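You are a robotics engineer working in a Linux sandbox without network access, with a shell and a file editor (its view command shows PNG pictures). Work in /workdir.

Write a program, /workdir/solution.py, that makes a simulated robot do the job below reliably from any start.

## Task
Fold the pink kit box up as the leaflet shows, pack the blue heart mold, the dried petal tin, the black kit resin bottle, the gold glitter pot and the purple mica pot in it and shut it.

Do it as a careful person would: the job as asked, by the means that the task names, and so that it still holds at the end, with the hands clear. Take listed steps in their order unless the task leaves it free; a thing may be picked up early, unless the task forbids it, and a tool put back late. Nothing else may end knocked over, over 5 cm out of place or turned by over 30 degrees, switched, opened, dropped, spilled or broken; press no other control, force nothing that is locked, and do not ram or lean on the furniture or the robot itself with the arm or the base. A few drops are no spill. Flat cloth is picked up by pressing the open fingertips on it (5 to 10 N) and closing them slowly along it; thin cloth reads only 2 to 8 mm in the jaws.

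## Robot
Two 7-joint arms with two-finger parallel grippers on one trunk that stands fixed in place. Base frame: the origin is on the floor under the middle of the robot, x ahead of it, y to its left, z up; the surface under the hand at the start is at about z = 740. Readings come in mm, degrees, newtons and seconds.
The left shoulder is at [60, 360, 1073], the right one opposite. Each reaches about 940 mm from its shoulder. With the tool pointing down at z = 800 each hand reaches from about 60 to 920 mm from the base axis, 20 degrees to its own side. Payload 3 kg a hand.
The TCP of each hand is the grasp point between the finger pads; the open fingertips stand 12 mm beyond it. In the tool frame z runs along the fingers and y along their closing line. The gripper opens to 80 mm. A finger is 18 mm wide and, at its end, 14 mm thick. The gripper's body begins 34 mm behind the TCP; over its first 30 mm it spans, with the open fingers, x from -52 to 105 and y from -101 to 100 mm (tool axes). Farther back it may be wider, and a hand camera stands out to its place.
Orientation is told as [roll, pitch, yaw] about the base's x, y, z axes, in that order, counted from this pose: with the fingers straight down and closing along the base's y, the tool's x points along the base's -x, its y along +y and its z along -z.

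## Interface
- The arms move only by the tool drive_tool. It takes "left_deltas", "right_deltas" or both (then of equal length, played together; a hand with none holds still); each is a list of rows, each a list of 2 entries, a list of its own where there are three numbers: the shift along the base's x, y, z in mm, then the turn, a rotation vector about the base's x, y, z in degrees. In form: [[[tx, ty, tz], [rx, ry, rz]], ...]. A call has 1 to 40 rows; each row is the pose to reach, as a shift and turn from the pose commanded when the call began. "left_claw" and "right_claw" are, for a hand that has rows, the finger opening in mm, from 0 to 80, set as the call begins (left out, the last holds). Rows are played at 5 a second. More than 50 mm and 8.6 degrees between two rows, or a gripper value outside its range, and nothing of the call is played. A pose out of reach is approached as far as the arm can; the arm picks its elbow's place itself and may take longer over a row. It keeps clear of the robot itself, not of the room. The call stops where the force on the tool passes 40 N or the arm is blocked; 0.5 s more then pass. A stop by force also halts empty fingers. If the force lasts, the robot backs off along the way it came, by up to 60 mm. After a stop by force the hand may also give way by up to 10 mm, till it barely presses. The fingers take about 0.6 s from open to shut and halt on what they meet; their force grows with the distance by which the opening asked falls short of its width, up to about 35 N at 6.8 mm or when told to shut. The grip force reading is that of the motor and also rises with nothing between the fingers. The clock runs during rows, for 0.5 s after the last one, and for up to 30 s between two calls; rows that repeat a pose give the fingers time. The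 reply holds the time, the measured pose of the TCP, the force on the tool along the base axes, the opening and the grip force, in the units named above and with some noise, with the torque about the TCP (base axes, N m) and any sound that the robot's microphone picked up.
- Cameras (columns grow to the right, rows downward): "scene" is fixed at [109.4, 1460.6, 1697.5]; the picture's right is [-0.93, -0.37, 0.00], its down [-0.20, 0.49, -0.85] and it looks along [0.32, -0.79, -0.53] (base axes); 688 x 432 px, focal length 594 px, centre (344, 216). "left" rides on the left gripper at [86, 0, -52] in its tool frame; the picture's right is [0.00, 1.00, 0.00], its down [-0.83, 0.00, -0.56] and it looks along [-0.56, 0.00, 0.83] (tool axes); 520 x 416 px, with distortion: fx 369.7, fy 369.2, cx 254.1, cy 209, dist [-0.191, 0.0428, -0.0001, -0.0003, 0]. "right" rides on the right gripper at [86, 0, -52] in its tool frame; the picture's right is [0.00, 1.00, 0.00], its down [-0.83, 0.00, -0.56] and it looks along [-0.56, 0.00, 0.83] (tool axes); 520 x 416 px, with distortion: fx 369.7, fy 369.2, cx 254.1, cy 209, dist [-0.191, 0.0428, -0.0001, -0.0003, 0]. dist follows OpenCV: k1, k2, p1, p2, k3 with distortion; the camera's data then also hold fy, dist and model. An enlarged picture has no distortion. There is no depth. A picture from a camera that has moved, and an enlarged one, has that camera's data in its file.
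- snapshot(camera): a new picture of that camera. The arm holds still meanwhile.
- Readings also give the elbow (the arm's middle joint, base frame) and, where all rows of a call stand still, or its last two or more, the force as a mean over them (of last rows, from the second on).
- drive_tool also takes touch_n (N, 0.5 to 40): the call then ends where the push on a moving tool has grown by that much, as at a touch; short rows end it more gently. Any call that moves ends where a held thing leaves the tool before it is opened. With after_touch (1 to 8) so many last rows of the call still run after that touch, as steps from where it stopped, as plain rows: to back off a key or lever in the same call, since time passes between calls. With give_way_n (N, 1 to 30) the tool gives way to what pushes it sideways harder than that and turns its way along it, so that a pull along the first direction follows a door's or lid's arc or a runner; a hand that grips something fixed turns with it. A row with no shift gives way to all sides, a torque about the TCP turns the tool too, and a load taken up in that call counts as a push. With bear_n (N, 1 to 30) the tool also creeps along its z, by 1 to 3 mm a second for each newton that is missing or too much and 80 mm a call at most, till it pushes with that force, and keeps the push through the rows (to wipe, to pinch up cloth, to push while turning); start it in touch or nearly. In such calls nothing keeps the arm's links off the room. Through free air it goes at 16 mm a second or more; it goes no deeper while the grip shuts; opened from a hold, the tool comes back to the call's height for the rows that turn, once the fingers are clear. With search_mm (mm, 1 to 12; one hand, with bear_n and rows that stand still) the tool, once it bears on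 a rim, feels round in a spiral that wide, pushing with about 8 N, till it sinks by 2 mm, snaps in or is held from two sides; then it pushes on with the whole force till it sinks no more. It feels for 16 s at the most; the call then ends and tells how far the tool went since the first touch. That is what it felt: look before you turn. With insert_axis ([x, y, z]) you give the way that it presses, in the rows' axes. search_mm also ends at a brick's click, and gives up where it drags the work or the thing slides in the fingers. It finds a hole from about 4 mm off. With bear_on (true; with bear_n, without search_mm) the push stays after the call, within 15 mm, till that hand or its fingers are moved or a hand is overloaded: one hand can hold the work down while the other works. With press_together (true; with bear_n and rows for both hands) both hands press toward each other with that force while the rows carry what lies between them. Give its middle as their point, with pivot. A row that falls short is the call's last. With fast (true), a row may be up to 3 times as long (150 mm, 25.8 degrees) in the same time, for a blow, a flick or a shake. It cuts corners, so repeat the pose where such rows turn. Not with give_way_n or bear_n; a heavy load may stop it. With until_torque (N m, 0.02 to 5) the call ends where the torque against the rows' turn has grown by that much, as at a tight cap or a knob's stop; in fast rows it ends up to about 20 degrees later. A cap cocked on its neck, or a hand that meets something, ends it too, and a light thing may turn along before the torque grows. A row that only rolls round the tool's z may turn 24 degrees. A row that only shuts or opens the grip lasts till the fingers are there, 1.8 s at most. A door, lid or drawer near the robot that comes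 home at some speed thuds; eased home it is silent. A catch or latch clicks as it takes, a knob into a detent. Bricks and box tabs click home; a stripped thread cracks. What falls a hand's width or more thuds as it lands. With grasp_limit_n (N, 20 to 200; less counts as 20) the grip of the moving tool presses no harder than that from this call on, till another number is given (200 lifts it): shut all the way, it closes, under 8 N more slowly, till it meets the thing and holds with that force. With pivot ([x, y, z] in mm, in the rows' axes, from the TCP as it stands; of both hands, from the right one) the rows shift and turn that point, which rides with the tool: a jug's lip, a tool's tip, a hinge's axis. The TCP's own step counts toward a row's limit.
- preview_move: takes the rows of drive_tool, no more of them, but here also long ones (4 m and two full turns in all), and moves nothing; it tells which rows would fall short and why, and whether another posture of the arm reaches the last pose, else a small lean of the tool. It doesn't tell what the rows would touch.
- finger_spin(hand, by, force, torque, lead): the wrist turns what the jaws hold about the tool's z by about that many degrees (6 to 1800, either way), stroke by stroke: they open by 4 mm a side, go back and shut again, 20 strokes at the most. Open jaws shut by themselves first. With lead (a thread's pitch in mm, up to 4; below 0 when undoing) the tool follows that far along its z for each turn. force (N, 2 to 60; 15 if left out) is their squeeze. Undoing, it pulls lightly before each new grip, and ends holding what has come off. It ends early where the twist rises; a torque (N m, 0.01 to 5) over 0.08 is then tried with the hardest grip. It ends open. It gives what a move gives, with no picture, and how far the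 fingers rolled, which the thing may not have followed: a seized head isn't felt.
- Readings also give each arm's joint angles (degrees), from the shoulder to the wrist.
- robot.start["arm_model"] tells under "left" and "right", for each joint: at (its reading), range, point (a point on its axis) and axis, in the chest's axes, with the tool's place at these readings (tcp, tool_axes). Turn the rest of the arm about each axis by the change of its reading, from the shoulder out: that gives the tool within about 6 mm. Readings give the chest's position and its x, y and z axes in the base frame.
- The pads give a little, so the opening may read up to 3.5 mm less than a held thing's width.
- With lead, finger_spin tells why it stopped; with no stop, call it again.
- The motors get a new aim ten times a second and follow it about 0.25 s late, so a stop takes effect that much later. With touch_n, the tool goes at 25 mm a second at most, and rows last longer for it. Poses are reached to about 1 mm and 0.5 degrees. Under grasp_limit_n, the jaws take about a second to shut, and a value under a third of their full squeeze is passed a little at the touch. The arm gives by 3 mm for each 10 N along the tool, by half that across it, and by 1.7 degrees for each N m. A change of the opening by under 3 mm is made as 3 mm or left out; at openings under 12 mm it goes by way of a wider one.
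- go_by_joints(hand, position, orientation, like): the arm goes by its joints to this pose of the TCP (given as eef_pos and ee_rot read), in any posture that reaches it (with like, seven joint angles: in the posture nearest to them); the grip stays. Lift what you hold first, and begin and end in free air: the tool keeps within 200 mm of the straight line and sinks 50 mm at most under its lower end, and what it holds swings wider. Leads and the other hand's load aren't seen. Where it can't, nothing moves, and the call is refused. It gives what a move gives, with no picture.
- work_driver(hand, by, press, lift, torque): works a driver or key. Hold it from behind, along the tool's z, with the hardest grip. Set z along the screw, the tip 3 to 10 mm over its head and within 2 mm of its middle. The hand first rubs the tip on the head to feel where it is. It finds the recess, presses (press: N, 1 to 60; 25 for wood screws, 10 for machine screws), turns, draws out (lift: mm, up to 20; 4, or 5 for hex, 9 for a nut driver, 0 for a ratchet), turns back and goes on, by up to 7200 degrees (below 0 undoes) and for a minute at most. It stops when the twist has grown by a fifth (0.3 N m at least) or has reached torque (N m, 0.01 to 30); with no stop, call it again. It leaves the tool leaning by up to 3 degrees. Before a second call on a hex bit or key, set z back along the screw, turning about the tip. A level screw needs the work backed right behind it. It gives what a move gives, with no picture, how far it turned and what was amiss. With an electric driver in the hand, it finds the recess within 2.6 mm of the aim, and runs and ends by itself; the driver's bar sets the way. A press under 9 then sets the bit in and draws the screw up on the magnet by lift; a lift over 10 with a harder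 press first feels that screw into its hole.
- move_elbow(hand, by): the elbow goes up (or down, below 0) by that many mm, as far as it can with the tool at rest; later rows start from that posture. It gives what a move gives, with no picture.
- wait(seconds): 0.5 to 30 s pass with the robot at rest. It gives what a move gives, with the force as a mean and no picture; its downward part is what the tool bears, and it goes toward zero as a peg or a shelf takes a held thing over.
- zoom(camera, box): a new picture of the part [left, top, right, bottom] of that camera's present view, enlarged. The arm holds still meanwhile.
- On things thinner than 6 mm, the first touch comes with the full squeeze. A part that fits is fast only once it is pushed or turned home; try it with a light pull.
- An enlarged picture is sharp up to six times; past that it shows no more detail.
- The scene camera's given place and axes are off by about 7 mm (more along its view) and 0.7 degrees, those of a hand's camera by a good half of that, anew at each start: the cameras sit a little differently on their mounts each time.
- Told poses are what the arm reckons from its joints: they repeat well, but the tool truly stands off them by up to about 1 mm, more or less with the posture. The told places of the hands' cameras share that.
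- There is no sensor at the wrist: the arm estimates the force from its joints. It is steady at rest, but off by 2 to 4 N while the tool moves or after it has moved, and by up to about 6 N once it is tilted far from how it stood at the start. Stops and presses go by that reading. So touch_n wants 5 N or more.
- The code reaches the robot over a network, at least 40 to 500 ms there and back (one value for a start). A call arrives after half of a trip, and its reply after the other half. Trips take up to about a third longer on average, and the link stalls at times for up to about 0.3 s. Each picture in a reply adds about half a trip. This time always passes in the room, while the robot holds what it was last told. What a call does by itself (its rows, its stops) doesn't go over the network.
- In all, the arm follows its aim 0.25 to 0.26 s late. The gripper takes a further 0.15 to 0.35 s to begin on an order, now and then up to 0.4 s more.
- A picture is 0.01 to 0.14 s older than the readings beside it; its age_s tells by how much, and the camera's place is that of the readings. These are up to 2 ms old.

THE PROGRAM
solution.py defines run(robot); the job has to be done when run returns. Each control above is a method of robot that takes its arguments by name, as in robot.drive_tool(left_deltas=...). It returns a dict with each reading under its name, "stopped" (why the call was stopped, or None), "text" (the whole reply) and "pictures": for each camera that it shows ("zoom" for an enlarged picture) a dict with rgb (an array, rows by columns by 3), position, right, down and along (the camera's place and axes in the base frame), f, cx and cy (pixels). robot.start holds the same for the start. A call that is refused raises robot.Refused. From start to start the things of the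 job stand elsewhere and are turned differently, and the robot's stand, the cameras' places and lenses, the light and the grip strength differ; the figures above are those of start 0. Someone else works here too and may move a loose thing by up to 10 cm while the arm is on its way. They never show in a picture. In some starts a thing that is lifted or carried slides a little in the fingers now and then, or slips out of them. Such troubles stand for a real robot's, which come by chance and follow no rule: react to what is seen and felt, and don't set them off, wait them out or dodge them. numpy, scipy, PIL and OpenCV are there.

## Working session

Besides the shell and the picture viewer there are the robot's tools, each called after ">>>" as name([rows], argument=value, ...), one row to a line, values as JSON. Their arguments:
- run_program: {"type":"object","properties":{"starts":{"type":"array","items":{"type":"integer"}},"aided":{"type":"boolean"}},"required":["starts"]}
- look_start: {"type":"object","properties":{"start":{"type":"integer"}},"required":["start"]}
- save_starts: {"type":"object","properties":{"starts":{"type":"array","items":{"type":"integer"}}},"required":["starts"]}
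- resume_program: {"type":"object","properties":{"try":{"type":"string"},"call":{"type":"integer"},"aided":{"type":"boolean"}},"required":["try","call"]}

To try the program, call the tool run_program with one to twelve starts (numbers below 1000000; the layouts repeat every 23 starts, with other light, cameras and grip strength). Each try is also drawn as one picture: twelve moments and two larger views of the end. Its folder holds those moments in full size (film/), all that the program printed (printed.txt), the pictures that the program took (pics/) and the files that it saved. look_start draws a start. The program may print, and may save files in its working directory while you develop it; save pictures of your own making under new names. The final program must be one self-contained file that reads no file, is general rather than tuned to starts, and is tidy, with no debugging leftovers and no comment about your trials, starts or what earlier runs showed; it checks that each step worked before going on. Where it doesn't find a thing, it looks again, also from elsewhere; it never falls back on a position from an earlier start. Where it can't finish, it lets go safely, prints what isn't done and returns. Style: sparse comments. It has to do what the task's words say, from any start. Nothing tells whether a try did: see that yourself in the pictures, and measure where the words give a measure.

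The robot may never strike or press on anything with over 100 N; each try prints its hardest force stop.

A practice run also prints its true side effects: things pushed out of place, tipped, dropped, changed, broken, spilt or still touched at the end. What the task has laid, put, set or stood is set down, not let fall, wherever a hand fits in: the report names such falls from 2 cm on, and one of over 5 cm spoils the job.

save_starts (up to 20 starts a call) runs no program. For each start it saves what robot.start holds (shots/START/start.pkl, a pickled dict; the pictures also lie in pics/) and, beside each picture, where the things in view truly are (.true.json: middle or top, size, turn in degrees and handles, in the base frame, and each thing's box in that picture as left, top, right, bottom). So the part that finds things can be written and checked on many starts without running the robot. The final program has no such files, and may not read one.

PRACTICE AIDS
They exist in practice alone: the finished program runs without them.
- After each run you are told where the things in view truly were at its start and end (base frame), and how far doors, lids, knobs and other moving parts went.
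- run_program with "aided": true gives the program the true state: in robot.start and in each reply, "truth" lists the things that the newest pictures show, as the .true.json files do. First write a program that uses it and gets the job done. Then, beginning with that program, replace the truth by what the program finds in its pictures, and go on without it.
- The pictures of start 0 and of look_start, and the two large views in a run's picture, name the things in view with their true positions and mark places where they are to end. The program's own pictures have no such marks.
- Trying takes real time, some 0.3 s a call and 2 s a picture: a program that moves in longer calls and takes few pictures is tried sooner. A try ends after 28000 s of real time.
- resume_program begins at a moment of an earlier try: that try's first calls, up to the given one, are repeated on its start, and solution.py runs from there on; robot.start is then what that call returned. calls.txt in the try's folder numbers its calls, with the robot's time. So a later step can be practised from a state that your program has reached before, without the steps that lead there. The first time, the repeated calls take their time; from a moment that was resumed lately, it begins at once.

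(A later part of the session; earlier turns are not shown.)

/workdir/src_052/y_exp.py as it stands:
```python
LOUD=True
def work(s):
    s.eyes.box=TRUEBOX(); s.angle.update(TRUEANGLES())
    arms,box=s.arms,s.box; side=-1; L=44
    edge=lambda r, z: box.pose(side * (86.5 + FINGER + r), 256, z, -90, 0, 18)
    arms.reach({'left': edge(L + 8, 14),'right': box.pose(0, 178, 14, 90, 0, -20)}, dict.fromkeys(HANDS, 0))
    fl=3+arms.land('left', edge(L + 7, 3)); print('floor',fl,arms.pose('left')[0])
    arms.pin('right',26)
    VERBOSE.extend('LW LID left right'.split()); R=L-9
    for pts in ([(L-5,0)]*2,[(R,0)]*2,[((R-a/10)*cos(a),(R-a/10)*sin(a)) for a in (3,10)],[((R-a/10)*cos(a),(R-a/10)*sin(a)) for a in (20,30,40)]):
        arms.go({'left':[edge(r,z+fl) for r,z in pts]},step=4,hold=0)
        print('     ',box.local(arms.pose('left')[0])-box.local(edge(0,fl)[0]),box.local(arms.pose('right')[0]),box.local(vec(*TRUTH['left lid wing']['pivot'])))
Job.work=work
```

```bash
cd /workdir; cat src/b_model.py src/c_eyes.py
```

```text
def blank():
    """The panels of the flat blank, parents first: name, parent, point on the hinge, way outward, outline."""

    def both_ways(*half):
        return [*half, *[(-x, y) for x, y in half[::-1]]]

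    def flipped(outline, x, y=1):
        return [(x * px, y * py) for px, py in outline]

    side = [(91.5, -83), (143.5, -83), (143.5, 83), (91.5, 83)]
    ear = [(94, 83), (141.5, 83), (141.5, 123), (131.5, 143), (94, 143)]
    wing = [(87, 294), (130.8, 277), (130.8, 194), (121.7, 175.5), (112.7, 162.4), (103.6, 152.3), (95, 147.5), (87, 145.7)]
    panels = [
        ('floor', None, (0, 0), X, both_ways((91.5, -86.5), (91.5, 86.5))),
        ('front', 'floor', (0, -86.5), -Y, both_ways((91.5, -86.5), (91.5, -139.5))),
        ('top', 'front', (0, -139.5), -Y, both_ways((88, -139.5), (88, -146.2))),
        ('inner', 'top', (0, -146.2), -Y, both_ways((88, -146.2), (85.5, -197), (68, -197), (68, -200), (33, -200),
                                                    (33, -197))),
        ('back', 'floor', (0, 86.5), Y, both_ways((90, 86.5), (90, 139.7))),
        ('lid', 'back', (0, 139.7), Y, both_ways((87, 139.7), (87, 300.5))),
        ('flap', 'lid', (0, 300.5), Y, both_ways((81.5, 300.5), (70, 344.8)))]
    for s in -1, 1:
        panels.append((('side', s), 'floor', (91.5 * s, 0), X * s, flipped(side, s)))
        panels += [(('ear', s, e), ('side', s), (0, 83 * e), Y * e, flipped(ear, s, e)) for e in (-1, 1)]
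        panels.append((('wing', s), 'lid', (87 * s, 0), X * s, flipped(wing, s)))
    return panels


class Card:
    """The box as hinged panels. A state holds x, y and yaw of the box, then the fold of each hinge."""

    def __init__(self):
        names, parents, hinges, outward, outlines = zip(*blank())
        self.index = {name: i + 2 for i, name in enumerate(names) if i}
        self.parents = [p and names.index(p) for p in parents]
        self.hinges, self.hinge_axes = np.c_[hinges, np.zeros(len(names))], np.cross(outward, Z)
        self.bounds = np.zeros((len(names), 3, 8))
        samples = []
        for i, outline in enumerate(outlines):
            corners = np.float32(outline)
            hull = cv2.convexHull(corners)[:, 0]
            for j, (start, _, out) in enumerate(self.edges(hull)):
                self.bounds[i, :, j] = *out, -out @ start
            for start, end, out in self.edges(corners):
                count = int(np.linalg.norm(end - start) / 6)
                samples += [(i, *(start + (end - start) * (k + 0.5) / count), 0, *out, 0) for k in range(count)]
        samples = np.array(samples)
        self.panel, self.points, self.out = samples[:, 0].astype(int), samples[:, 1:4], samples[:, 4:]
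        self.cut = ~self.within(np.repeat((self.points + self.out)[None], len(names), 0)).any(0)

    @staticmethod
    def edges(corners):
        way = np.sign(cv2.contourArea(corners, oriented=True))
        return [(a, b, way * unit(vec(b[1] - a[1], a[0] - b[0]))) for a, b in zip(corners, np.roll(corners, -1, 0))]

    def within(self, points):
        return (points[..., :2] @ self.bounds[:, :2] + self.bounds[:, 2:] <= 0).all(-1)

    def place(self, state):
        """Rotation and shift of each panel's middle plane."""
        turns, shifts = [turn(Z, state[2])], [vec(state[0], state[1], TABLE + 1.5)]
        for parent, hinge, axis, fold in zip(self.parents[1:], self.hinges[1:], self.hinge_axes[1:], state[3:]):
            turns.append(turns[parent] @ turn(axis, fold))
            shifts.append(shifts[parent] + (turns[parent] - turns[-1]) @ hinge)
        return np.array(turns), np.array(shifts)

    def spots(self, state, ids, flat):
        turns, shifts = self.place(state)
        return np.einsum('nij,nj->ni', turns[self.panel[ids]], flat) + shifts[self.panel[ids]]

    def outline(self, state, picture):
        """The edge samples at which the picture should change from pink to something else."""
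        turns, shifts = self.place(state)
        eye, own = picture.camera()[0], turns[self.panel]
        eyes = np.einsum('pji,pj->pi', turns, eye - shifts)
        facing = np.sign(eyes[self.panel, 2:]) * Z * 1.5

        def world(flat):
            return np.einsum('nij,nj->ni', own, flat) + shifts[self.panel]

        def hits(flat):
            """How far along the lines of sight to these points they first meet another panel."""
            rays = (world(flat) - eye) @ turns
            far = -eyes[:, 2:] / np.where(rays[..., 2] == 0, 1e-9, rays[..., 2])
            met = self.within(eyes[:, None] + far[..., None] * rays) & (far > 0)
            met[self.panel, np.arange(len(flat))] = False
            return np.where(met, far, np.inf).min(0)

        flat = self.points + facing
        at = picture.project(world(flat))
        along = picture.project(world(flat + np.cross(self.out, Z))) - at
        inward = picture.project(world(flat - 3 * self.out)) - at
        normal = unit(along[:, ::-1] * (1, -1) + 1e-9)
        depth = (normal * inward).sum(1)
        normal *= -np.sign(depth)[:, None]
        cut_face = ((picture.project(world(flat - 2 * facing)) - at) * normal).sum(1)
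        beyond = hits(self.points + 4 * self.out)
        seen = picture.shows(at) & (abs(depth) > 0.6) & (hits(flat - 3 * self.out) > 1) & (beyond > 0.99)
        ids = np.flatnonzero(seen & (np.isinf(beyond) | self.cut & (cut_face > 1.3)))
        return Outline(ids, flat[ids], at[ids], normal[ids], np.minimum(np.linalg.norm(along[ids], axis=1), 1))


Outline = namedtuple('Outline', 'ids flat at normal weight')


class Picture:
    """A hand camera's picture. `mount` is that camera's shift and turn off its told place."""

    def __init__(self, data, mount):
        self.data, self.mount, self.rgb = data, mount, data['rgb'].astype(np.float32)
        red, green, blue = cv2.split(self.rgb)
        pink = red + blue - 2 * green
        # Overexposure and glare make the card pale, but leave it brighter than the table.
        blown = np.clip((red - 245) / 8, 0, 1) * np.clip((blue - 190) / 20, 0, 1)
        pink += blown * np.maximum(0, 0.17 * green - pink) + 0.2 * np.clip(blue - 130, 0, 70)
        self.pink = {scale: cv2.GaussianBlur(pink, (0, 0), 0.8 * scale) for scale in (1, 2, 4, 7)}

    def camera(self):
        axes = np.c_[self.data['right'], self.data['down'], self.data['along']]
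        return self.data['position'] + axes @ self.mount[:3], axes @ from_rotvec(self.mount[3:])

    def project(self, points):
        position, axes = self.camera()
        local = (points - position) @ axes
        flat = np.clip(local[..., :2] / np.maximum(local[..., 2:], 1), -2, 2)
        square = (flat ** 2).sum(-1, keepdims=True)
        k1, k2 = self.data['dist'][:2]
        focal, centre = (self.data['f'], self.data['fy']), (self.data['cx'] - 0.5, self.data['cy'] - 0.5)
        return flat * (1 + square * (k1 + k2 * square)) * focal + centre

    def shows(self, at):
        """Whether the pixels lie in the picture and clear of the open fingers."""
        x, y = at[..., 0] / self.rgb.shape[1] - 0.5, at[..., 1] / self.rgb.shape[0] - 0.5
        return (abs(x) < 0.49) & (abs(y) < 0.49) & ~((abs(x + 0.01) > 0.2) & (y > 0.22))

    @staticmethod
    def read(image, at):
        return cv2.remap(image, np.float32(at).reshape(-1, *at.shape[-2:]), None, cv2.INTER_LINEAR,
                         borderMode=cv2.BORDER_REPLICATE).reshape(*at.shape[:-1], *image.shape[2:])

    def contrast(self, at, normal, scale):
        """From 0 to 1, how clearly the pink ends at these pixels."""
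        step = self.read(self.pink[scale], at - normal * 1.6 * scale) - self.read(self.pink[scale], at + normal * 1.4 * scale)
        return np.clip(step / 16 - 0.15, 0, 1)


class Fit:
    """Fits the card to pictures."""

    def __init__(self, card, pictures, state):
        self.card, self.pictures, self.state = card, pictures, np.array(state, float)

    def outlines(self, state):
        outlines = [(picture, self.card.outline(state, picture)) for picture in self.pictures]
        return [(picture, outline) for picture, outline in outlines if len(outline.ids)]

    def evidence(self, state, scale=1):
        """For each panel, how much of its outline should be seen and how much of that is."""
        count = len(self.card.parents)
        due, found = np.zeros(count), np.zeros(count)
        for picture, outline in self.outlines(state):
            panel = self.card.panel[outline.ids]
            due += np.bincount(panel, outline.weight, count)
            found += np.bincount(panel, outline.weight * picture.contrast(outline.at, outline.normal, scale), count)
        return due, found

    def score(self, state, scale=1):
        due, found = self.evidence(state, scale)
        return (found ** 2 / (due + 2) - 0.1 * due).sum()

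    def quality(self):
        due, found = self.evidence(self.state, 2)
        return found.sum() / (due.sum() + 10)

    def search_place(self, reach, turning, scale):
        """Tries the box at all places within that reach and turn."""
        steps = np.arange(-reach, reach + 1, 1.6 * scale)
        shifts = np.stack(np.meshgrid(steps, steps, [0]), -1).reshape(-1, 1, 3)
        yaws = np.arange(-turning, turning + 0.1, 0.45 * scale)
        scores, centre = np.zeros((len(yaws), len(shifts))), vec(*self.state[:2], 0)
        for picture, outline in self.outlines(self.state):
            few = slice(None, None, 1 + scale // 2)
            spots = self.card.spots(self.state, outline.ids[few], outline.flat[few]) - centre
            for i, yaw in enumerate(yaws):
                at = picture.project(spots @ turn(Z, yaw).T + centre + shifts)
                normal = outline.normal[few] @ turn(Z, -yaw)[:2, :2].T
                scores[i] += (picture.contrast(at, normal, scale) * picture.shows(at)) @ outline.weight[few]
        i, j = np.unravel_index(scores.argmax(), scores.shape)
        self.state[:3] += shifts[j, 0] + Z * yaws[i]

    def scan(self, way, angles, scale=2):
        """Tries folds of the first hinge in `way`; the others follow it by their given shares."""
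        change = np.zeros(len(self.state))
        change[[self.card.index[name] for name in way]] = list(way.values())
        steps = np.r_[0, angles - self.state[self.card.index[next(iter(way))]]]
        scores = [self.score(self.state + change * step, scale) - 0.01 * abs(step) for step in steps]
        self.state += change * steps[np.argmax(scores)]

    def settle(self, moved, loose):
        """Searches the folds of the moved hinges, and of loose ones whose panels are not where they were."""
        for _ in range(2):
            for name in loose:
                due, found = np.array(self.evidence(self.state, 2))[:, self.card.index[name] - 2]
                if name in moved or due > 5 and found < 0.4 * due:
                    self.scan({name: 1}, np.arange(-70 if 'ear' in name else 0, 125, 2.5))
                    if name == 'back':
                        self.scan({'back': 1, 'lid': -1}, np.arange(0, 90, 2.5))
            self.refine([name for name in loose if self.state[self.card.index[name]]])

    def refine(self, hinges=(), mounts=(), scales=(2, 2, 1, 1)):
        """Moves the box, the named hinges and the given camera mounts onto the nearest edges."""
        slots = [(self.state, i) for i in (0, 1, 2, *[self.card.index[name] for name in hinges])]
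        slots += [(mount, i) for mount in mounts for i in range(6)]
        spread = vec(20, 20, 10, *[3] * len(hinges), *[3, 3, 3, 0.35, 0.35, 0.35] * len(mounts))
        for scale in scales:
            matches = [(p, o, *self.nearest_edges(p, o, scale)) for p, o in self.outlines(self.state)]
            if not matches:
                return

            def misses():
                return np.concatenate([((p.project(self.card.spots(self.state, o.ids, o.flat)) - o.at) * o.normal).sum(1)
                                       - offset for p, o, offset, _ in matches])

            miss, slopes = misses(), []
            for values, i in slots:
                values[i] += 0.05
                slopes.append((misses() - miss) / 0.05)
                values[i] -= 0.05
            slopes, trust = np.array(slopes).T, np.concatenate([o.weight * sure for _, o, _, sure in matches])
            drift = vec(*[0 if values is self.state else values[i] for values, i in slots])
            change = np.zeros(len(slots))
            for soft in 3, 1.5, 0.8, 0.8:
                weighted = slopes.T * (trust / (1 + ((miss + slopes @ change) / (soft * scale)) ** 2))
                change = np.linalg.solve(weighted @ slopes + np.diag(spread ** -2.0), -weighted @ miss - drift / spread ** 2)
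            for (values, i), step in zip(slots, change):
                values[i] += step

    @staticmethod
    def nearest_edges(picture, outline, scale):
        """How far out along its normal each sample meets the end of the pink, and how sure that is."""
        across = np.arange(-5, 5.1, 0.5) * scale
        tangent = outline.normal[:, ::-1] * (1, -1)
        lines = outline.at[:, None] + across[:, None] * outline.normal[:, None]
        profile = np.mean([picture.read(picture.pink[scale], lines + k * tangent[:, None]) for k in (-2, 0, 2)], 0)
        fall = profile[:, :-4] - profile[:, 4:]
        across = across[2:-2]
        best = (fall * np.exp(-(across / (4 * scale)) ** 2))[:, 1:-1].argmax(1) + 1
        before, peak, after = (fall[np.arange(len(best)), best + k] for k in (-1, 0, 1))
        between = np.clip((after - before) / np.maximum(2 * (2 * peak - before - after), 1e-3), -1, 1)
        return across[best] + between * 0.5 * scale, np.clip(peak / 10 - 0.4, 0, 1)


CAMERA, SIGHT = vec(86, 0, -52), unit(vec(-0.56, 0, 0.83))
BOARD, FLOOR = 8.0, 3.0  # thickness of the goods' board and of the box's floor


def view(target, yaw, distance, pitch=0):
    """The tool pose whose camera looks at the target from that distance."""
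    axes = turn(Z, yaw) @ turn(Y, pitch) @ TOOL_DOWN
    return target - axes @ (SIGHT * distance + CAMERA), axes


def box_views(centre, distance):
    """Two views that stand apart along x as well as y, so that no edge is ambiguous in both."""
    return {'left': view(centre + vec(30, 95, 0), -85, distance), 'right': view(centre - Y * 95, 30, distance)}


class Eyes:
    """Keeps track of the box and the goods with the hand cameras."""

    def __init__(self, robot, arms):
        self.robot, self.arms, self.card = robot, arms, Card()
        self.mounts = {hand: np.zeros(6) for hand in HANDS}
        self.state, self.loose, self.goods = None, list(self.card.index), {}

    @property
    def box(self):
        return Frame((*self.state[:2], TABLE), self.state[2])

    def angle(self, name):
        return self.state[self.card.index[name]]

    def fix(self, folds):
        """Takes these hinges to be locked at the given folds."""
        for name, angle in folds.items():
            self.state[self.card.index[name]] = angle
        self.loose = [name for name in self.loose if name not in folds]

    def picture(self, hand):
        return Picture(self.robot.snapshot(camera=hand)['pictures'][hand], self.mounts[hand])

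    def shoot(self, views):
        self.arms.withdraw(views)
        return [self.picture(hand) for hand in views]

    def find_blank(self):
        """Searches the table for the flat blank, and calibrates the camera mounts on it."""
        for x, y in (650, 180), (650, 180), (680, 0), (720, 300):
            centre = vec(x, y, TABLE)
            pictures = self.shoot({h: view(centre + Y * 110 * SIGN[h], -20 * SIGN[h], 480) for h in HANDS})
            fit = Fit(self.card, pictures, np.r_[x, y, np.zeros(1 + len(self.card.index))])
            fit.search_place(170, 55, 7)
            fit.search_place(16, 4, 2)
            fit.refine(mounts=self.mounts.values(), scales=(4, 2, 2))
            if fit.quality() > 0.5:
                centre = vec(*fit.state[:2], TABLE)
                pictures += self.shoot({'left': view(centre + vec(20, 190, 0), 0, 300),
                                        'right': view(centre - Y * 100, 100, 300)})
                pictures += self.shoot(box_views(centre, 320))
                fit.refine(mounts=self.mounts.values(), scales=(4, 2, 2, 1, 1))
                if all(Fit(self.card, [picture], fit.state).quality() > 0.45 for picture in pictures):
                    self.state = fit.state
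                    return
            for mount in self.mounts.values():
                mount[:] = 0
        raise GiveUp('finding the flat box')

    def track(self, y=0, folds=None, place=None, distance=320):
        """Measures the box anew, round the line y of its frame. `folds` and `place` are what the last step
        should have brought about; they are weighed against its having changed nothing."""
        folds, hoped = folds or {}, self.state.copy()
        hoped[[self.card.index[name] for name in folds]] = list(folds.values())
        if place:
            hoped[:3] = *place.origin[:2], place.yaw
        for distance, search in (distance, (20, 5, 4)), (460, (130, 35, 7)), (520, (200, 50, 7)):
            pictures = self.shoot(box_views(Frame((*hoped[:2], TABLE), hoped[2]).point(0, y), distance))
            fits = [Fit(self.card, pictures, state) for state in (hoped, self.state)]
            for fit in fits:
                fit.search_place(*search)
                fit.refine(scales=(4, 4, 2))
                fit.settle(folds, self.loose)
            fit = max(fits, key=lambda fit: fit.score(fit.state, 2))
            if fit.quality() > 0.55:
                self.state = fit.state
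                return
        raise GiveUp('finding the box')

    def lid_gap(self):
        """The angle by which the lid stands ajar: where the print on it agrees between the two cameras."""
        pictures = self.shoot(box_views(self.box.origin, 420))
        face = np.stack(np.meshgrid(np.arange(-70, 71), np.arange(160, 291), [-1.5]), -1)[:, :, 0]
        state, back, lid = self.state.copy(), self.card.index['back'], self.card.index['lid']

        def agreement(gap):
            state[[back, lid]] = 90, 90 - gap
            rotation, shift = (part[lid - 2] for part in self.card.place(state))
            prints = [p.read(p.rgb[..., 1], p.project(face @ rotation.T + shift)) for p in pictures]
            a, b = (np.tanh((cv2.GaussianBlur(p, (0, 0), 1.5) - cv2.GaussianBlur(p, (0, 0), 6)) / 8) for p in prints)
            return (cv2.matchTemplate(a, b[4:-4, 4:-4], cv2.TM_CCOEFF_NORMED) - 0.03 * np.hypot(*np.mgrid[-4:5, -4:5])).max()

        best, gap = max((agreement(gap), gap) for gap in np.arange(-4, 25, 0.5))
        return gap if best > 0.35 else 90

    def inside(self, point):
        return (abs(self.box.local(point)[:2]) < 90).all()

    def level(self, picture, good, frame):
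        """The height of what the good stands on: the box's floor, the grey board or the brown table."""
        if self.inside(frame.origin):
            return TABLE + FLOOR
        ring = (good.rim(frame) - frame.origin) * 1.25
        before = frame.origin + ring[ring @ (picture.camera()[0] - frame.origin) > 0]
        red, _, blue = picture.read(picture.rgb, picture.project(before)).T
        return TABLE + BOARD if np.percentile(red / (blue + 1), 30) < 1.45 else TABLE

    def spot(self, picture, centre, reach, among=GOODS):
        seen = spot_goods(picture, centre, reach, among)
        for good, (score, frame) in list(seen.items()):
            level, eye = self.level(picture, good, frame), picture.camera()[0] - Z * good.height
            if level != centre[2]:
                foot = frame.origin + (frame.origin - eye) * (level - centre[2]) / (centre[2] - eye[2])
                seen[good] = spot_goods(picture, vec(*foot[:2], level), 6, [good]).get(good, seen[good])
        return seen

    def look_into_box(self):
        """Measures the box from the right hand and notes which goods lie in it."""
        for _ in range(2):
            picture, = self.shoot({'right': view(self.box.origin, self.box.yaw, 290, 12)})
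            fit = Fit(self.card, [picture], self.state)
            fit.search_place(12, 4, 2)
            fit.refine()
            if fit.quality() > 0.55:
                self.state = fit.state
                break
            self.track()
        self.goods = {good: frame for good, frame in self.goods.items() if not self.inside(frame.origin)}
        for good, (score, frame) in spot_goods(picture, self.box.point(0, 0, FLOOR), 90).items():
            if self.inside(frame.origin) and (score > 0.7 or good not in self.goods):
                self.goods[good] = frame

    def search(self, good, first=0):
        """Scans the table until it sees the good; returns whether it did."""
        spots = [(680, -150), (620, -270), (780, -200), (790, 20), (580, -110)]
        for x, y in spots[first:] + spots[:first]:
            centre = vec(x, y, TABLE + BOARD)
            picture, = self.shoot({'right': view(centre, 0, 360, 15)})
            for other, (score, frame) in self.spot(picture, centre, 200).items():
                if other not in self.goods or score > 0.75 and not self.inside(self.goods[other].origin):
                    self.goods[other] = frame
            if good in self.goods:
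                return True
        return False

    def look_at(self, good, reach, among=GOODS):
        """Measures the good anew from where the hand stands; returns whether it is still within that reach."""
        seen = self.spot(self.picture('right'), self.goods.pop(good).origin, reach, among)
        self.goods.update({g: frame for g, (score, frame) in seen.items() if score > (0.68 if g is good else 0.8)})
        return good in self.goods
```

```bash
cd /workdir; cat src/x_dev.py src/y_exp.py mk.sh dev/tr.py dev/seed.py; ls dev
```

```text
# ---- dev only
import sys,pickle,time,builtins,copy
np.set_printoptions(suppress=True,linewidth=200,precision=1)
KEYS={'left side':('side',-1),'right side':('side',1),'left front ear':('ear',-1,-1),'right front ear':('ear',1,-1),'left back ear':('ear',-1,1),'right back ear':('ear',1,1),'front wall':'front','wall top':'top','inner wall':'inner','back wall':'back','lid':'lid','left lid wing':('wing',-1),'right lid wing':('wing',1),'lid flap':'flap'}
ABBR=dict(zip(KEYS.values(),'LS RS LF RF LB RB FW WT IW BW LID LW RW FL'.split()))
VERBOSE=[]; TRUTH={}; LOG=[]; CALLS=[0]; FRESH={}; SHOWN={}; STATES=[]; OUT=[]; TRACE=[]; LOUD=False; NOW={}
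def print(*a):
    t=' '.join(map(str,a)); OUT.append(t)
    if LOUD or t.startswith(('Not done','Stopped')): builtins.print(t)
class Spy:
    def __init__(s,r): s.r=r; s.start=r.start; s.Refused=r.Refused; s.take(r.start); CALLS[0]=0
    def take(s,o):
        CALLS[0]+=1
        for t in o.get('truth') or []: n=t['name'].replace('pink kit box ',''); TRUTH[n]=t; FRESH[n]=CALLS[0]
        if 'left_eef_pos' in o: NOW.update({k:v for k,v in o.items() if k not in('pictures','truth')})
        return o
    def __getattr__(s,n):
        def f(**k):
            try: o=s.take(getattr(s.r,n)(**k))
            except s.r.Refused as e:
                print(f'   #{CALLS[0]} REFUSED',WHERE(),str(e)[:200]); raise
            TRACE.append(dict(call=CALLS[0],name=n,where=WHERE(),args=k,reply={k:v for k,v in o.items() if k not in('pictures',)}))
            if n!='snapshot':
                ex=[l for l in o['text'].split('\n') if not l.startswith(('time_s','left_','right_','chest','left joints allow','right joints allow','stops so far')) and 'as much as was asked' not in l and 'held thing left' not in l]
                if VERBOSE: print(f' #{CALLS[0]}',WHERE().split('<')[-1],' '.join(f'{ABBR[v]}={TRUTH[k]["now"]:.0f}' for k,v in KEYS.items() if ABBR[v] in VERBOSE and FRESH.get(k)==CALLS[0]),*[f"{h[0]}F{np.round(o[h+'_wrist_force']).astype(int).tolist()} w{o[h+'_width']} g{o[h+'_gripper_force']:.0f}" for h in HANDS if h in VERBOSE],*([TRUTH['pink kit box']['centre'][:2],TRUTH['pink kit box']['yaw'],TRUTH['pink kit box']['tilt'] or ''] if TRUTH else []))
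                if ex: print(f'   #{CALLS[0]} !!',WHERE(),' | '.join(ex)[:170])
            return o
        return f
def WHERE(n=2):
    f=sys._getframe(1); w=[]
    while f:
        if f.f_code.co_name not in ('f','drive','go','run','until','work','follow','WHERE','<module>','wrapped','picture','dev_picture','shoot','<listcomp>','<lambda>','REPORT','fold','slide') and f.f_code.co_filename==WHERE.__code__.co_filename: w.append(f'{f.f_code.co_name}:{f.f_lineno}')
        f=f.f_back
    return '<'.join(w[:n])
PIV={'back wall':(0,86.6),'right side':(91.5,0),'left side':(-91.5,0),'front wall':(0,-86.6)}
def TRUEBOX():
    t=TRUTH['pink kit box']; A=[(0,0)];B=[t['centre'][:2]]
    for k,v in PIV.items():
        if k in TRUTH and FRESH[k]>=CALLS[0]-1: A.append(v);B.append(TRUTH[k]['pivot'][:2])
    A=np.array(A,float);B=np.array(B,float); yaw=t['yaw']
    if len(A)>=4:
        a=A-A.mean(0);c=B-B.mean(0); yaw=(yaw+2*np.degrees(np.arctan2((a[:,0]*c[:,1]-a[:,1]*c[:,0]).sum(),(a*c).sum())))/3
    return Frame((*(B-A@turn(Z,yaw)[:2,:2].T).mean(0),TABLE),yaw)
def TRUEANGLES(): return {v:TRUTH[k]['now'] for k,v in KEYS.items() if k in TRUTH and FRESH[k]>=CALLS[0]-1}
def dev_picture(s,h):
    o=s.robot.snapshot(camera=h); p=dict(o['pictures'][h]); p['rgb']=cv2.imencode('.png',p['rgb'])[1]
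    LOG.append(dict(hand=h,pic=p,where=WHERE(3),call=CALLS[0],truth=dict(TRUTH),fresh=dict(FRESH),mount=s.mounts[h].copy(),state=copy.copy(s.state),loose=list(s.loose)))
    return Picture(o['pictures'][h],s.mounts[h])
Eyes.picture=dev_picture
QUAL=[0]
_quality=Fit.quality
def dev_quality(s): QUAL[0]=_quality(s); return QUAL[0]
Fit.quality=dev_quality
def SAVE(s): STATES.append(dict(call=CALLS[0],state=s.state.tolist(),mounts={h:m.tolist() for h,m in s.mounts.items()},loose=list(s.loose),goods={g.name:(f.origin.tolist(),float(f.yaw)) for g,f in s.goods.items()}))
def REPORT(s,tag,t0):
    SAVE(s); A=TRUEANGLES() if TRUTH else {}; parts=[]
    for k,n in ABBR.items():
        a=s.angle(k); bad=k in A and abs(A[k]-a)>5
        if abs(a-SHOWN.get(k,0))>4 or bad: parts.append(f'{n}={a:.0f}'+(f'(true {A[k]:.0f})' if bad else '')); SHOWN[k]=a
    e=''
    if TRUTH: B=TRUEBOX(); e=f'err {s.state[0]-B.origin[0]:.1f},{s.state[1]-B.origin[1]:.1f},{s.state[2]-B.yaw:.1f}'
    print(f'#{CALLS[0]} t{NOW["time_s"]:.0f}',tag,*parts,f'box {s.state[0]:.0f},{s.state[1]:.0f},{s.state[2]:.1f}',e,f'q{QUAL[0]:.2f}','j3',*[f"{NOW[h+'_joint angles'][2]:.0f}" for h in HANDS],f'cpu{time.process_time()-t0:.0f}')
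def GOODREP(s,gs):
    w=[]
    for g in gs:
        if g not in s.goods: w.append(g.name.split()[-2]+':-'); continue
        f=s.goods[g]; t=TRUTH.get(g.name); w.append(f'{g.name.split()[-2]}:'+(f'in{s.box.local(f.origin)[:2].round().astype(int).tolist()}' if s.inside(f.origin) else f'{f.origin.round().astype(int).tolist()}'))
        if t: w[-1]+=f'e{np.linalg.norm(f.origin[:2]-t["centre"][:2]):.1f}'+('' if g.colour else f'/{wrap(f.yaw-t["yaw"],90):.0f}')
    return ' '.join(w)
def hook(name,after):
    inner=getattr(Eyes,name)
    def wrapped(s,*a,**k):
        t0=time.process_time(); r=inner(s,*a,**k); after(s,t0,r,*a); return r
    setattr(Eyes,name,wrapped)
STEP=['']
hook('find_blank',lambda s,t0,r:REPORT(s,'blank '+str([m.round(1).tolist() for m in s.mounts.values()]),t0))
hook('track',lambda s,t0,r,*a:REPORT(s,STEP[0],t0))
hook('look_into_box',lambda s,t0,r:REPORT(s,'into '+GOODREP(s,[g for g in GOODS if g in s.goods and s.inside(s.goods[g].origin)]),t0))
hook('search',lambda s,t0,r,*a:print(f'#{CALLS[0]} search',GOODREP(s,GOODS),f'cpu{time.process_time()-t0:.0f}'))
hook('look_at',lambda s,t0,r,g,*a:print(f'#{CALLS[0]}   look',GOODREP(s,[g]),f'cpu{time.process_time()-t0:.0f}'))
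hook('lid_gap',lambda s,t0,r:print(f'#{CALLS[0]} gap',r,{ABBR[k]:a for k,a in (TRUEANGLES() if TRUTH else {}).items() if k in('back','lid','flap')}))
_until=Job.until
def dev_until(s,what,*a,**k): STEP[0]=what.split()[-1]; return _until(s,what,*a,**k)
dev_until.__code__=dev_until.__code__.replace(co_name='until')
Job.until=dev_until
_run=run
def run(robot):
    try: _run(Spy(robot))
    finally:
        open('out.txt','w').write('\n'.join(OUT)+'\n')
        pickle.dump(LOG,open('log.pkl','wb')); pickle.dump(STATES,open('states.pkl','wb')); pickle.dump(TRACE,open('trace.pkl','wb'))

SEEDS=[{'key': [319.1, 577.7, 373.2, 875.8, 609.8, 144.0, 776.0], 'st': {'call': 98, 'state': [594.2197220438468, 225.24821622115587, -3.2465320575115784, 0.0, 89.56679185471407, -6.561021302914944, 0.0, 0.0, 0.0, 88.08930014507254, 84.02255435402054, 82.92390394597285, 0.0, 86.03230353535655, 81.8309938836384, 81.41561621895795, 0.0], 'mounts': {'left': [-4.82021105836546, 0.3407893701223438, 3.9033440473956413, -0.3877729646445766, 0.2926143514132671, -0.39583002836880754], 'right': [0.12422970702695493, 2.092119091560317, -0.7888711769884172, 0.3500537850262176, 0.7522951625831804, -0.17118372739541932]}, 'loose': ['front', 'top', 'inner', 'back', 'lid', 'flap', ('side', -1), ('ear', -1, -1), ('ear', -1, 1), ('wing', -1), ('side', 1), ('ear', 1, -1), ('ear', 1, 1), ('wing', 1)], 'goods': {}}, 'code': "V('FW WT IW right'); j.arms.go({'right': j.box.pose(20, -88.5, 14, 0, 0, 0, -12)}, step=3, swing=3, hold=0); j.latch(); print(j.arms.clicks); e.track(0)", 'call': 112}, {'key': [242.5, 613.3, 405.5, 953.2, 509.9, 77.1, 953.7], 'st': {'call': 86, 'state': [594.1689847802136, 223.69131872443808, -3.3429157248955432, 0.0, 0.0, 0.0, 0.0, 0.0, 0.0, 87.85549633467433, 84.05038353626014, 81.89313383664822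, 0.0, 86.29809182520657, 82.22756077317246, 80.72693425094458, 0.0], 'mounts': {'left': [-4.82021105836546, 0.3407893701223438, 3.9033440473956413, -0.3877729646445766, 0.2926143514132671, -0.39583002836880754], 'right': [0.12422970702695493, 2.092119091560317, -0.7888711769884172, 0.3500537850262176, 0.7522951625831804, -0.17118372739541932]}, 'loose': ['front', 'top', 'inner', 'back', 'lid', 'flap', ('side', -1), ('ear', -1, -1), ('ear', -1, 1), ('wing', -1), ('side', 1), ('ear', 1, -1), ('ear', 1, 1), ('wing', 1)], 'goods': {}}, 'code': "V('RB RS left'); j.fold_ear(1,'left'); e.track(0,{('ear',1,1):90}); j.fold_ear(-1,'left'); e.track(0,{('ear',-1,1):90})", 'call': 86}]
def _run(robot):
    global LOUD; LOUD=True
    s=robot.start; key=np.r_[s['time_s'],s['left_eef_pos'],s['right_eef_pos']]
    seed=min(SEEDS,key=lambda e:abs(key-e['key']).sum()); st=seed['st']; j=Job(robot); e=j.eyes; CALLS[0]=seed['call']
    for k in FRESH: FRESH[k]=CALLS[0]
    e.state=np.array(st['state']); e.loose=st['loose']
    for h in HANDS: e.mounts[h][:]=st['mounts'][h]
    e.goods={g:Frame(*st['goods'][g.name]) for g in GOODS if g.name in st['goods']}
    SHOWN.update({k:e.angle(k) for k in ABBR}); SAVE(e)
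    try: exec(seed['code'],dict(globals(),j=j,e=e,V=lambda t:VERBOSE.extend(t.split())))
    except (Jam,GiveUp) as x: print('FAILED',x)
#!/bin/bash
cd /workdir; (cd src; cat "$@") > solution.py; python3 -m py_compile solution.py
import sys,pickle,numpy as np
np.set_printoptions(suppress=True,linewidth=200,precision=1)
T=pickle.load(open(f'/workdir/runs/{sys.argv[1]}/trace.pkl','rb')); a,b=map(int,sys.argv[2:4])
AB=dict(zip(['left side','right side','left front ear','right front ear','left back ear','right back ear','front wall','wall top','inner wall','back wall','lid','left lid wing','right lid wing','lid flap'],'LS RS LF RF LB RB FW WT IW BW LID LW RW FL'.split()))
for e in T:
    if a<=e['call']<=b and e['name']!='snapshot':
        r=e['reply']; tr={t['name'].replace('pink kit box ',''):t for t in r.get('truth') or []}
        print(f"#{e['call']} t{r['time_s']:.0f} {e['where']}",*[f"{h[0]}{len(e['args'].get(h+'_deltas',[]))} {np.round(r[h+'_eef_pos']).astype(int).tolist()} {np.round(r[h+'_ee_rot']).astype(int).tolist()} F{np.round(r[h+'_wrist_force']).astype(int).tolist()} w{r[h+'_width']:.0f}" for h in ('left','right') if h+'_deltas' in e['args'] or e['name']!='drive_tool'],*[f"{AB[k]}={t['now']:.0f}" for k,t in tr.items() if AB.get(k) in sys.argv[4:]],(r['stopped'] or '')[:40])
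"""usage: seed.py RUN:CALL:'code' ... ; writes src/y_exp.py and builds solution.py (job `j` is seeded from that run's states)"""
import sys,pickle,subprocess
S=[]
for a in sys.argv[1:]:
    run,call,code=a.split(':',2); call=int(call)
    st=[s for s in pickle.load(open(f'/workdir/runs/{run}/states.pkl','rb')) if s['call']<=call][-1]
    r=[e for e in pickle.load(open(f'/workdir/runs/{run}/trace.pkl','rb')) if e['call']<=call and 'left_eef_pos' in e['reply']][-1]['reply']
    S.append(dict(key=[r['time_s'],*map(float,r['left_eef_pos']),*map(float,r['right_eef_pos'])],st=st,code=code,call=call))
open('/workdir/src/y_exp.py','w').write('''
SEEDS=%r
def _run(robot):
    global LOUD; LOUD=True
    s=robot.start; key=np.r_[s['time_s'],s['left_eef_pos'],s['right_eef_pos']]
    seed=min(SEEDS,key=lambda e:abs(key-e['key']).sum()); st=seed['st']; j=Job(robot); e=j.eyes; CALLS[0]=seed['call']
    for k in FRESH: FRESH[k]=CALLS[0]
    e.state=np.array(st['state']); e.loose=st['loose']
    for h in HANDS: e.mounts[h][:]=st['mounts'][h]
    e.goods={g:Frame(*st['goods'][g.name]) for g in GOODS if g.name in st['goods']}
    SHOWN.update({k:e.angle(k) for k in ABBR}); SAVE(e)
    try: exec(seed['code'],dict(globals(),j=j,e=e,V=lambda t:VERBOSE.extend(t.split())))
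    except (Jam,GiveUp) as x: print('FAILED',x)
'''%S)
subprocess.run('bash mk.sh a_arms.py b_model.py c_goods.py c_eyes.py d_job.py x_dev.py y_exp.py',shell=True,cwd='/workdir')
data.py
e1.py
e2.py
e2m.py
e3.py
e3m.py
ex1.txt
last.sh
lib.py
lid.py
mk.sh
mock.py
mock2.py
mock3.py
p1.py
p2.py
seed.py
steps.py
tr.py
vis.py
vt.py
x_dev_old.py
```

```bash
cd /workdir; python3 dev/tr.py 064_start32 236 320; echo; python3 dev/tr.py 064_start35 237 252; ls runs/064_start32/pics | tail -50
```

```text
#236 t594 pick:984<pack:1012 r10 [606, -159, 875] [0, 0, 3] F[1, -1, 1] w63 
#238 t596 pick:984<pack:1012 r5 [604, -158, 817] [0, 0, 3] F[2, -2, 0] w63 
#240 t598 pick:988<pack:1012 r3 [604, -157, 790] [0, 0, 5] F[-1, 0, -1] w63 
#241 t600 pick:989<pack:1012 r6 [604, -157, 768] [0, 0, 5] F[1, -1, 0] w63 
#242 t602 grip:172<pick:990 r4 [604, -157, 768] [0, 0, 5] F[1, -1, 0] w39 
#243 t606 set_down:1000<pack:1017 r14 [610, 136, 832] [0, 0, -9] F[-1, -2, -1] w39 
#244 t610 set_down:1001<pack:1017 r19 [611, 137, 780] [0, 0, -9] F[3, 0, 3] w39 stopped in row 15 (right hand): the forc
#245 t613 set_down:1000<pack:1020 r13 [603, -158, 832] [0, 0, 5] F[-1, -1, 2] w39 
#246 t617 set_down:1001<pack:1020 r18 [604, -158, 768] [0, 0, 5] F[1, -2, 1] w39 stopped in row 18 (right hand): the forc
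#247 t619 grip:172<set_down:1006 r4 [604, -158, 768] [0, 0, 5] F[1, -2, 0] w47 
#248 t620 lift:187<withdraw:192 r4 [603, -158, 865] [0, 0, 5] F[0, 0, 0] w47 
#249 t623 withdraw:194<look_into_box:700 r11 [570, 96, 940] [0, 12, -9] F[2, 0, 2] w80 
#251 t627 withdraw:194<search:718 r11 [572, -270, 1016] [0, 15, 0] F[1, -2, 2] w80 
#253 t631 pick:984<pack:1012 r8 [606, -156, 875] [0, 0, 3] F[-2, -2, 0] w64 
#255 t634 pick:984<pack:1012 r5 [604, -156, 818] [0, 0, 4] F[1, 1, 0] w64 
#257 t635 pick:988<pack:1012 r3 [604, -156, 790] [0, 0, 5] F[2, 0, 2] w64 
#258 t637 pick:989<pack:1012 r6 [604, -156, 768] [0, 0, 5] F[0, -1, 1] w64 
#259 t640 grip:172<pick:990 r4 [604, -156, 768] [0, 0, 5] F[0, -1, 1] w38 
#260 t644 set_down:1000<pack:1017 r14 [611, 137, 832] [0, 0, -9] F[1, -1, 0] w38 
#261 t648 set_down:1001<pack:1017 r19 [611, 137, 779] [0, 0, -9] F[3, -2, 1] w38 stopped in row 16 (right hand): the forc
#262 t651 set_down:1000<pack:1020 r13 [603, -157, 832] [0, 0, 5] F[0, -1, -1] w38 
#263 t655 set_down:1001<pack:1020 r18 [604, -157, 768] [0, 0, 5] F[0, -2, 1] w38 stopped in row 18 (right hand): the forc
#264 t657 grip:172<set_down:1006 r4 [604, -157, 768] [0, 0, 5] F[0, -2, 1] w47 
#265 t658 lift:187<withdraw:192 r4 [603, -157, 865] [0, 0, 5] F[1, -2, 0] w47 
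#266 t661 withdraw:194<look_into_box:700 r11 [571, 96, 940] [0, 12, -9] F[0, -3, 0] w79 
#268 t665 withdraw:194<search:718 r11 [732, -200, 1016] [0, 15, 0] F[1, 0, 1] w79 
#270 t668 withdraw:194<search:718 r9 [738, -71, 1015] [0, 15, 0] F[2, 0, 1] w79 
#272 t673 pick:984<pack:1012 r9 [606, -154, 876] [0, 0, 3] F[1, -2, 1] w66 
#274 t675 pick:984<pack:1012 r5 [605, -155, 818] [0, 0, 4] F[-1, -1, 1] w66 
#276 t677 pick:988<pack:1012 r3 [604, -156, 790] [0, 0, 5] F[2, -1, 1] w66 
#277 t679 pick:989<pack:1012 r6 [605, -156, 768] [0, 0, 5] F[0, 0, 0] w66 
#278 t681 grip:172<pick:990 r4 [605, -156, 768] [0, 0, 5] F[-1, 0, 0] w38 
#279 t685 set_down:1000<pack:1017 r14 [611, 137, 832] [0, 0, -8] F[1, -1, 0] w38 
#280 t689 set_down:1001<pack:1017 r19 [612, 138, 779] [0, 0, -8] F[3, -2, -1] w38 stopped in row 16 (right hand): the forc
#281 t692 set_down:1000<pack:1020 r13 [603, -156, 832] [0, 0, 4] F[3, -1, 0] w38 
#282 t697 set_down:1001<pack:1020 r18 [603, -156, 769] [0, 0, 4] F[0, -2, 0] w38 stopped in row 18 (right hand): the forc
#283 t699 grip:172<set_down:1006 r4 [603, -156, 769] [0, 0, 4] F[0, -2, 0] w47 
#284 t700 lift:187<withdraw:192 r4 [603, -156, 864] [0, 0, 4] F[1, -3, 1] w47 
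#285 t703 withdraw:194<look_into_box:700 r11 [571, 96, 941] [0, 12, -9] F[2, 0, 0] w80 
#287 t706 withdraw:194<search:718 r8 [699, 32, 996] [0, 14, -2] F[1, 0, 0] w80 
#289 t711 pick:984<pack:1012 r9 [604, -152, 876] [0, 0, 0] F[1, 0, 0] w64 
#291 t713 pick:984<pack:1012 r5 [604, -155, 818] [0, 0, -3] F[2, 0, -1] w64 
#293 t715 pick:988<pack:1012 r3 [603, -155, 791] [0, 0, 2] F[0, 0, 1] w64 
#294 t717 pick:989<pack:1012 r6 [603, -155, 768] [0, 0, 2] F[1, 0, -1] w64 
#295 t719 grip:172<pick:990 r4 [603, -155, 768] [0, 0, 2] F[1, 0, -1] w39 
#296 t723 set_down:1000<pack:1017 r14 [611, 136, 832] [0, 0, -9] F[1, -2, 1] w39 
#297 t727 set_down:1001<pack:1017 r19 [612, 136, 779] [0, 0, -9] F[1, 0, 1] w39 stopped in row 16 (right hand): the forc
#298 t731 set_down:1000<pack:1020 r13 [603, -155, 832] [0, 0, 2] F[2, -1, -2] w39 
#299 t735 set_down:1001<pack:1020 r18 [603, -154, 769] [0, 0, 2] F[0, -1, 0] w39 stopped in row 18 (right hand): the forc
#300 t737 grip:172<set_down:1006 r4 [603, -154, 769] [0, 0, 2] F[0, -1, -1] w47 
#301 t738 lift:187<withdraw:192 r4 [602, -155, 864] [0, 0, 2] F[0, -1, 0] w47 
#302 t741 withdraw:194<look_into_box:700 r11 [571, 96, 940] [0, 12, -9] F[0, -1, -1] w80 
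#304 t744 withdraw:194<search:718 r8 [533, -111, 1016] [0, 15, 0] F[1, -2, -1] w80 
#306 t748 pick:984<pack:1012 r8 [603, -153, 875] [0, 0, 1] F[0, -1, 0] w66 
#308 t751 pick:984<pack:1012 r5 [603, -152, 818] [0, 0, -2] F[0, 0, 1] w66 
#310 t752 pick:988<pack:1012 r3 [602, -153, 790] [0, 0, -3] F[0, -1, 2] w66 
#311 t754 pick:989<pack:1012 r6 [602, -153, 768] [0, 0, -3] F[1, -1, 0] w66 
#312 t757 grip:172<pick:990 r4 [602, -153, 768] [0, 0, -3] F[1, -1, 0] w39 
#313 t761 set_down:1000<pack:1017 r14 [611, 137, 832] [0, 0, -9] F[2, 0, 0] w39 
#314 t765 set_down:1001<pack:1017 r19 [611, 137, 772] [0, 0, -9] F[0, -2, 2] w39 stopped in row 18 (right hand): the forc
#315 t768 grip:172<set_down:1006 r4 [611, 137, 772] [0, 0, -9] F[0, -2, 0] w47 
#316 t769 lift:187<withdraw:192 r4 [611, 137, 864] [0, 0, -9] F[-1, 0, -1] w47 
#317 t771 withdraw:194<look_into_box:700 r6 [571, 96, 941] [0, 12, -9] F[0, 1, -2] w80 
#319 t775 pick:984<pack:1012 r6 [567, 126, 870] [0, 0, -26] F[1, 0, -1] w38 

#237 t556 pick:984<pack:1012 r9 [569, -110, 875] [0, 0, 3] F[1, -1, 0] w64 
#239 t558 pick:984<pack:1012 r5 [568, -109, 818] [0, 0, 3] F[4, 0, 0] w64 
#241 t559 pick:988<pack:1012 r3 [568, -110, 791] [0, 0, 3] F[0, -1, 0] w64 
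#242 t561 pick:989<pack:1012 r6 [568, -110, 768] [0, 0, 3] F[2, -2, 2] w64 
#243 t563 grip:172<pick:990 r4 [568, -110, 768] [0, 0, 3] F[2, -1, 2] w38 
#244 t567 set_down:1000<pack:1017 r13 [610, 132, 832] [0, 0, -9] F[1, -2, -2] w38 
#245 t570 set_down:1001<pack:1017 r19 [612, 133, 780] [0, 0, -9] F[1, -1, 1] w38 stopped in row 16 (right hand): the forc
#246 t573 set_down:1000<pack:1020 r12 [567, -110, 832] [0, 0, 3] F[2, -3, 1] w38 
#247 t577 set_down:1001<pack:1020 r18 [567, -110, 768] [0, 0, 3] F[3, -1, 1] w38 stopped in row 18 (right hand): the forc
#248 t579 grip:172<set_down:1006 r4 [567, -110, 768] [0, 0, 3] F[3, -1, 1] w46 
#249 t580 lift:187<withdraw:192 r4 [566, -110, 864] [0, 0, 3] F[2, -1, -1] w46 
#250 t583 withdraw:194<look_into_box:700 r10 [572, 92, 940] [0, 12, -9] F[0, -2, 2] w80 
#252 t586 withdraw:194<search:718 r11 [572, -271, 1016] [0, 15, 0] F[4, -2, 2] w80 
334_right.json
334_right.png
336_right.json
336_right.png
348_right.json
348_right.png
350_right.json
350_right.png
352_right.json
352_right.png
354_right.json
354_right.png
364_right.json
364_right.png
366_right.json
366_right.png
368_right.json
368_right.png
379_right.json
379_right.png
381_right.json
381_right.png
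384_right.json
384_right.png
395_right.json
395_right.png
397_left.json
397_left.png
398_right.json
398_right.png
415_left.json
415_left.png
416_right.json
416_right.png
420_left.json
420_left.png
421_right.json
421_right.png
426_left.json
426_left.png
427_right.json
427_right.png
429_left.json
429_left.png
430_right.json
430_right.png
448_left.json
448_left.png
449_right.json
449_right.png
```

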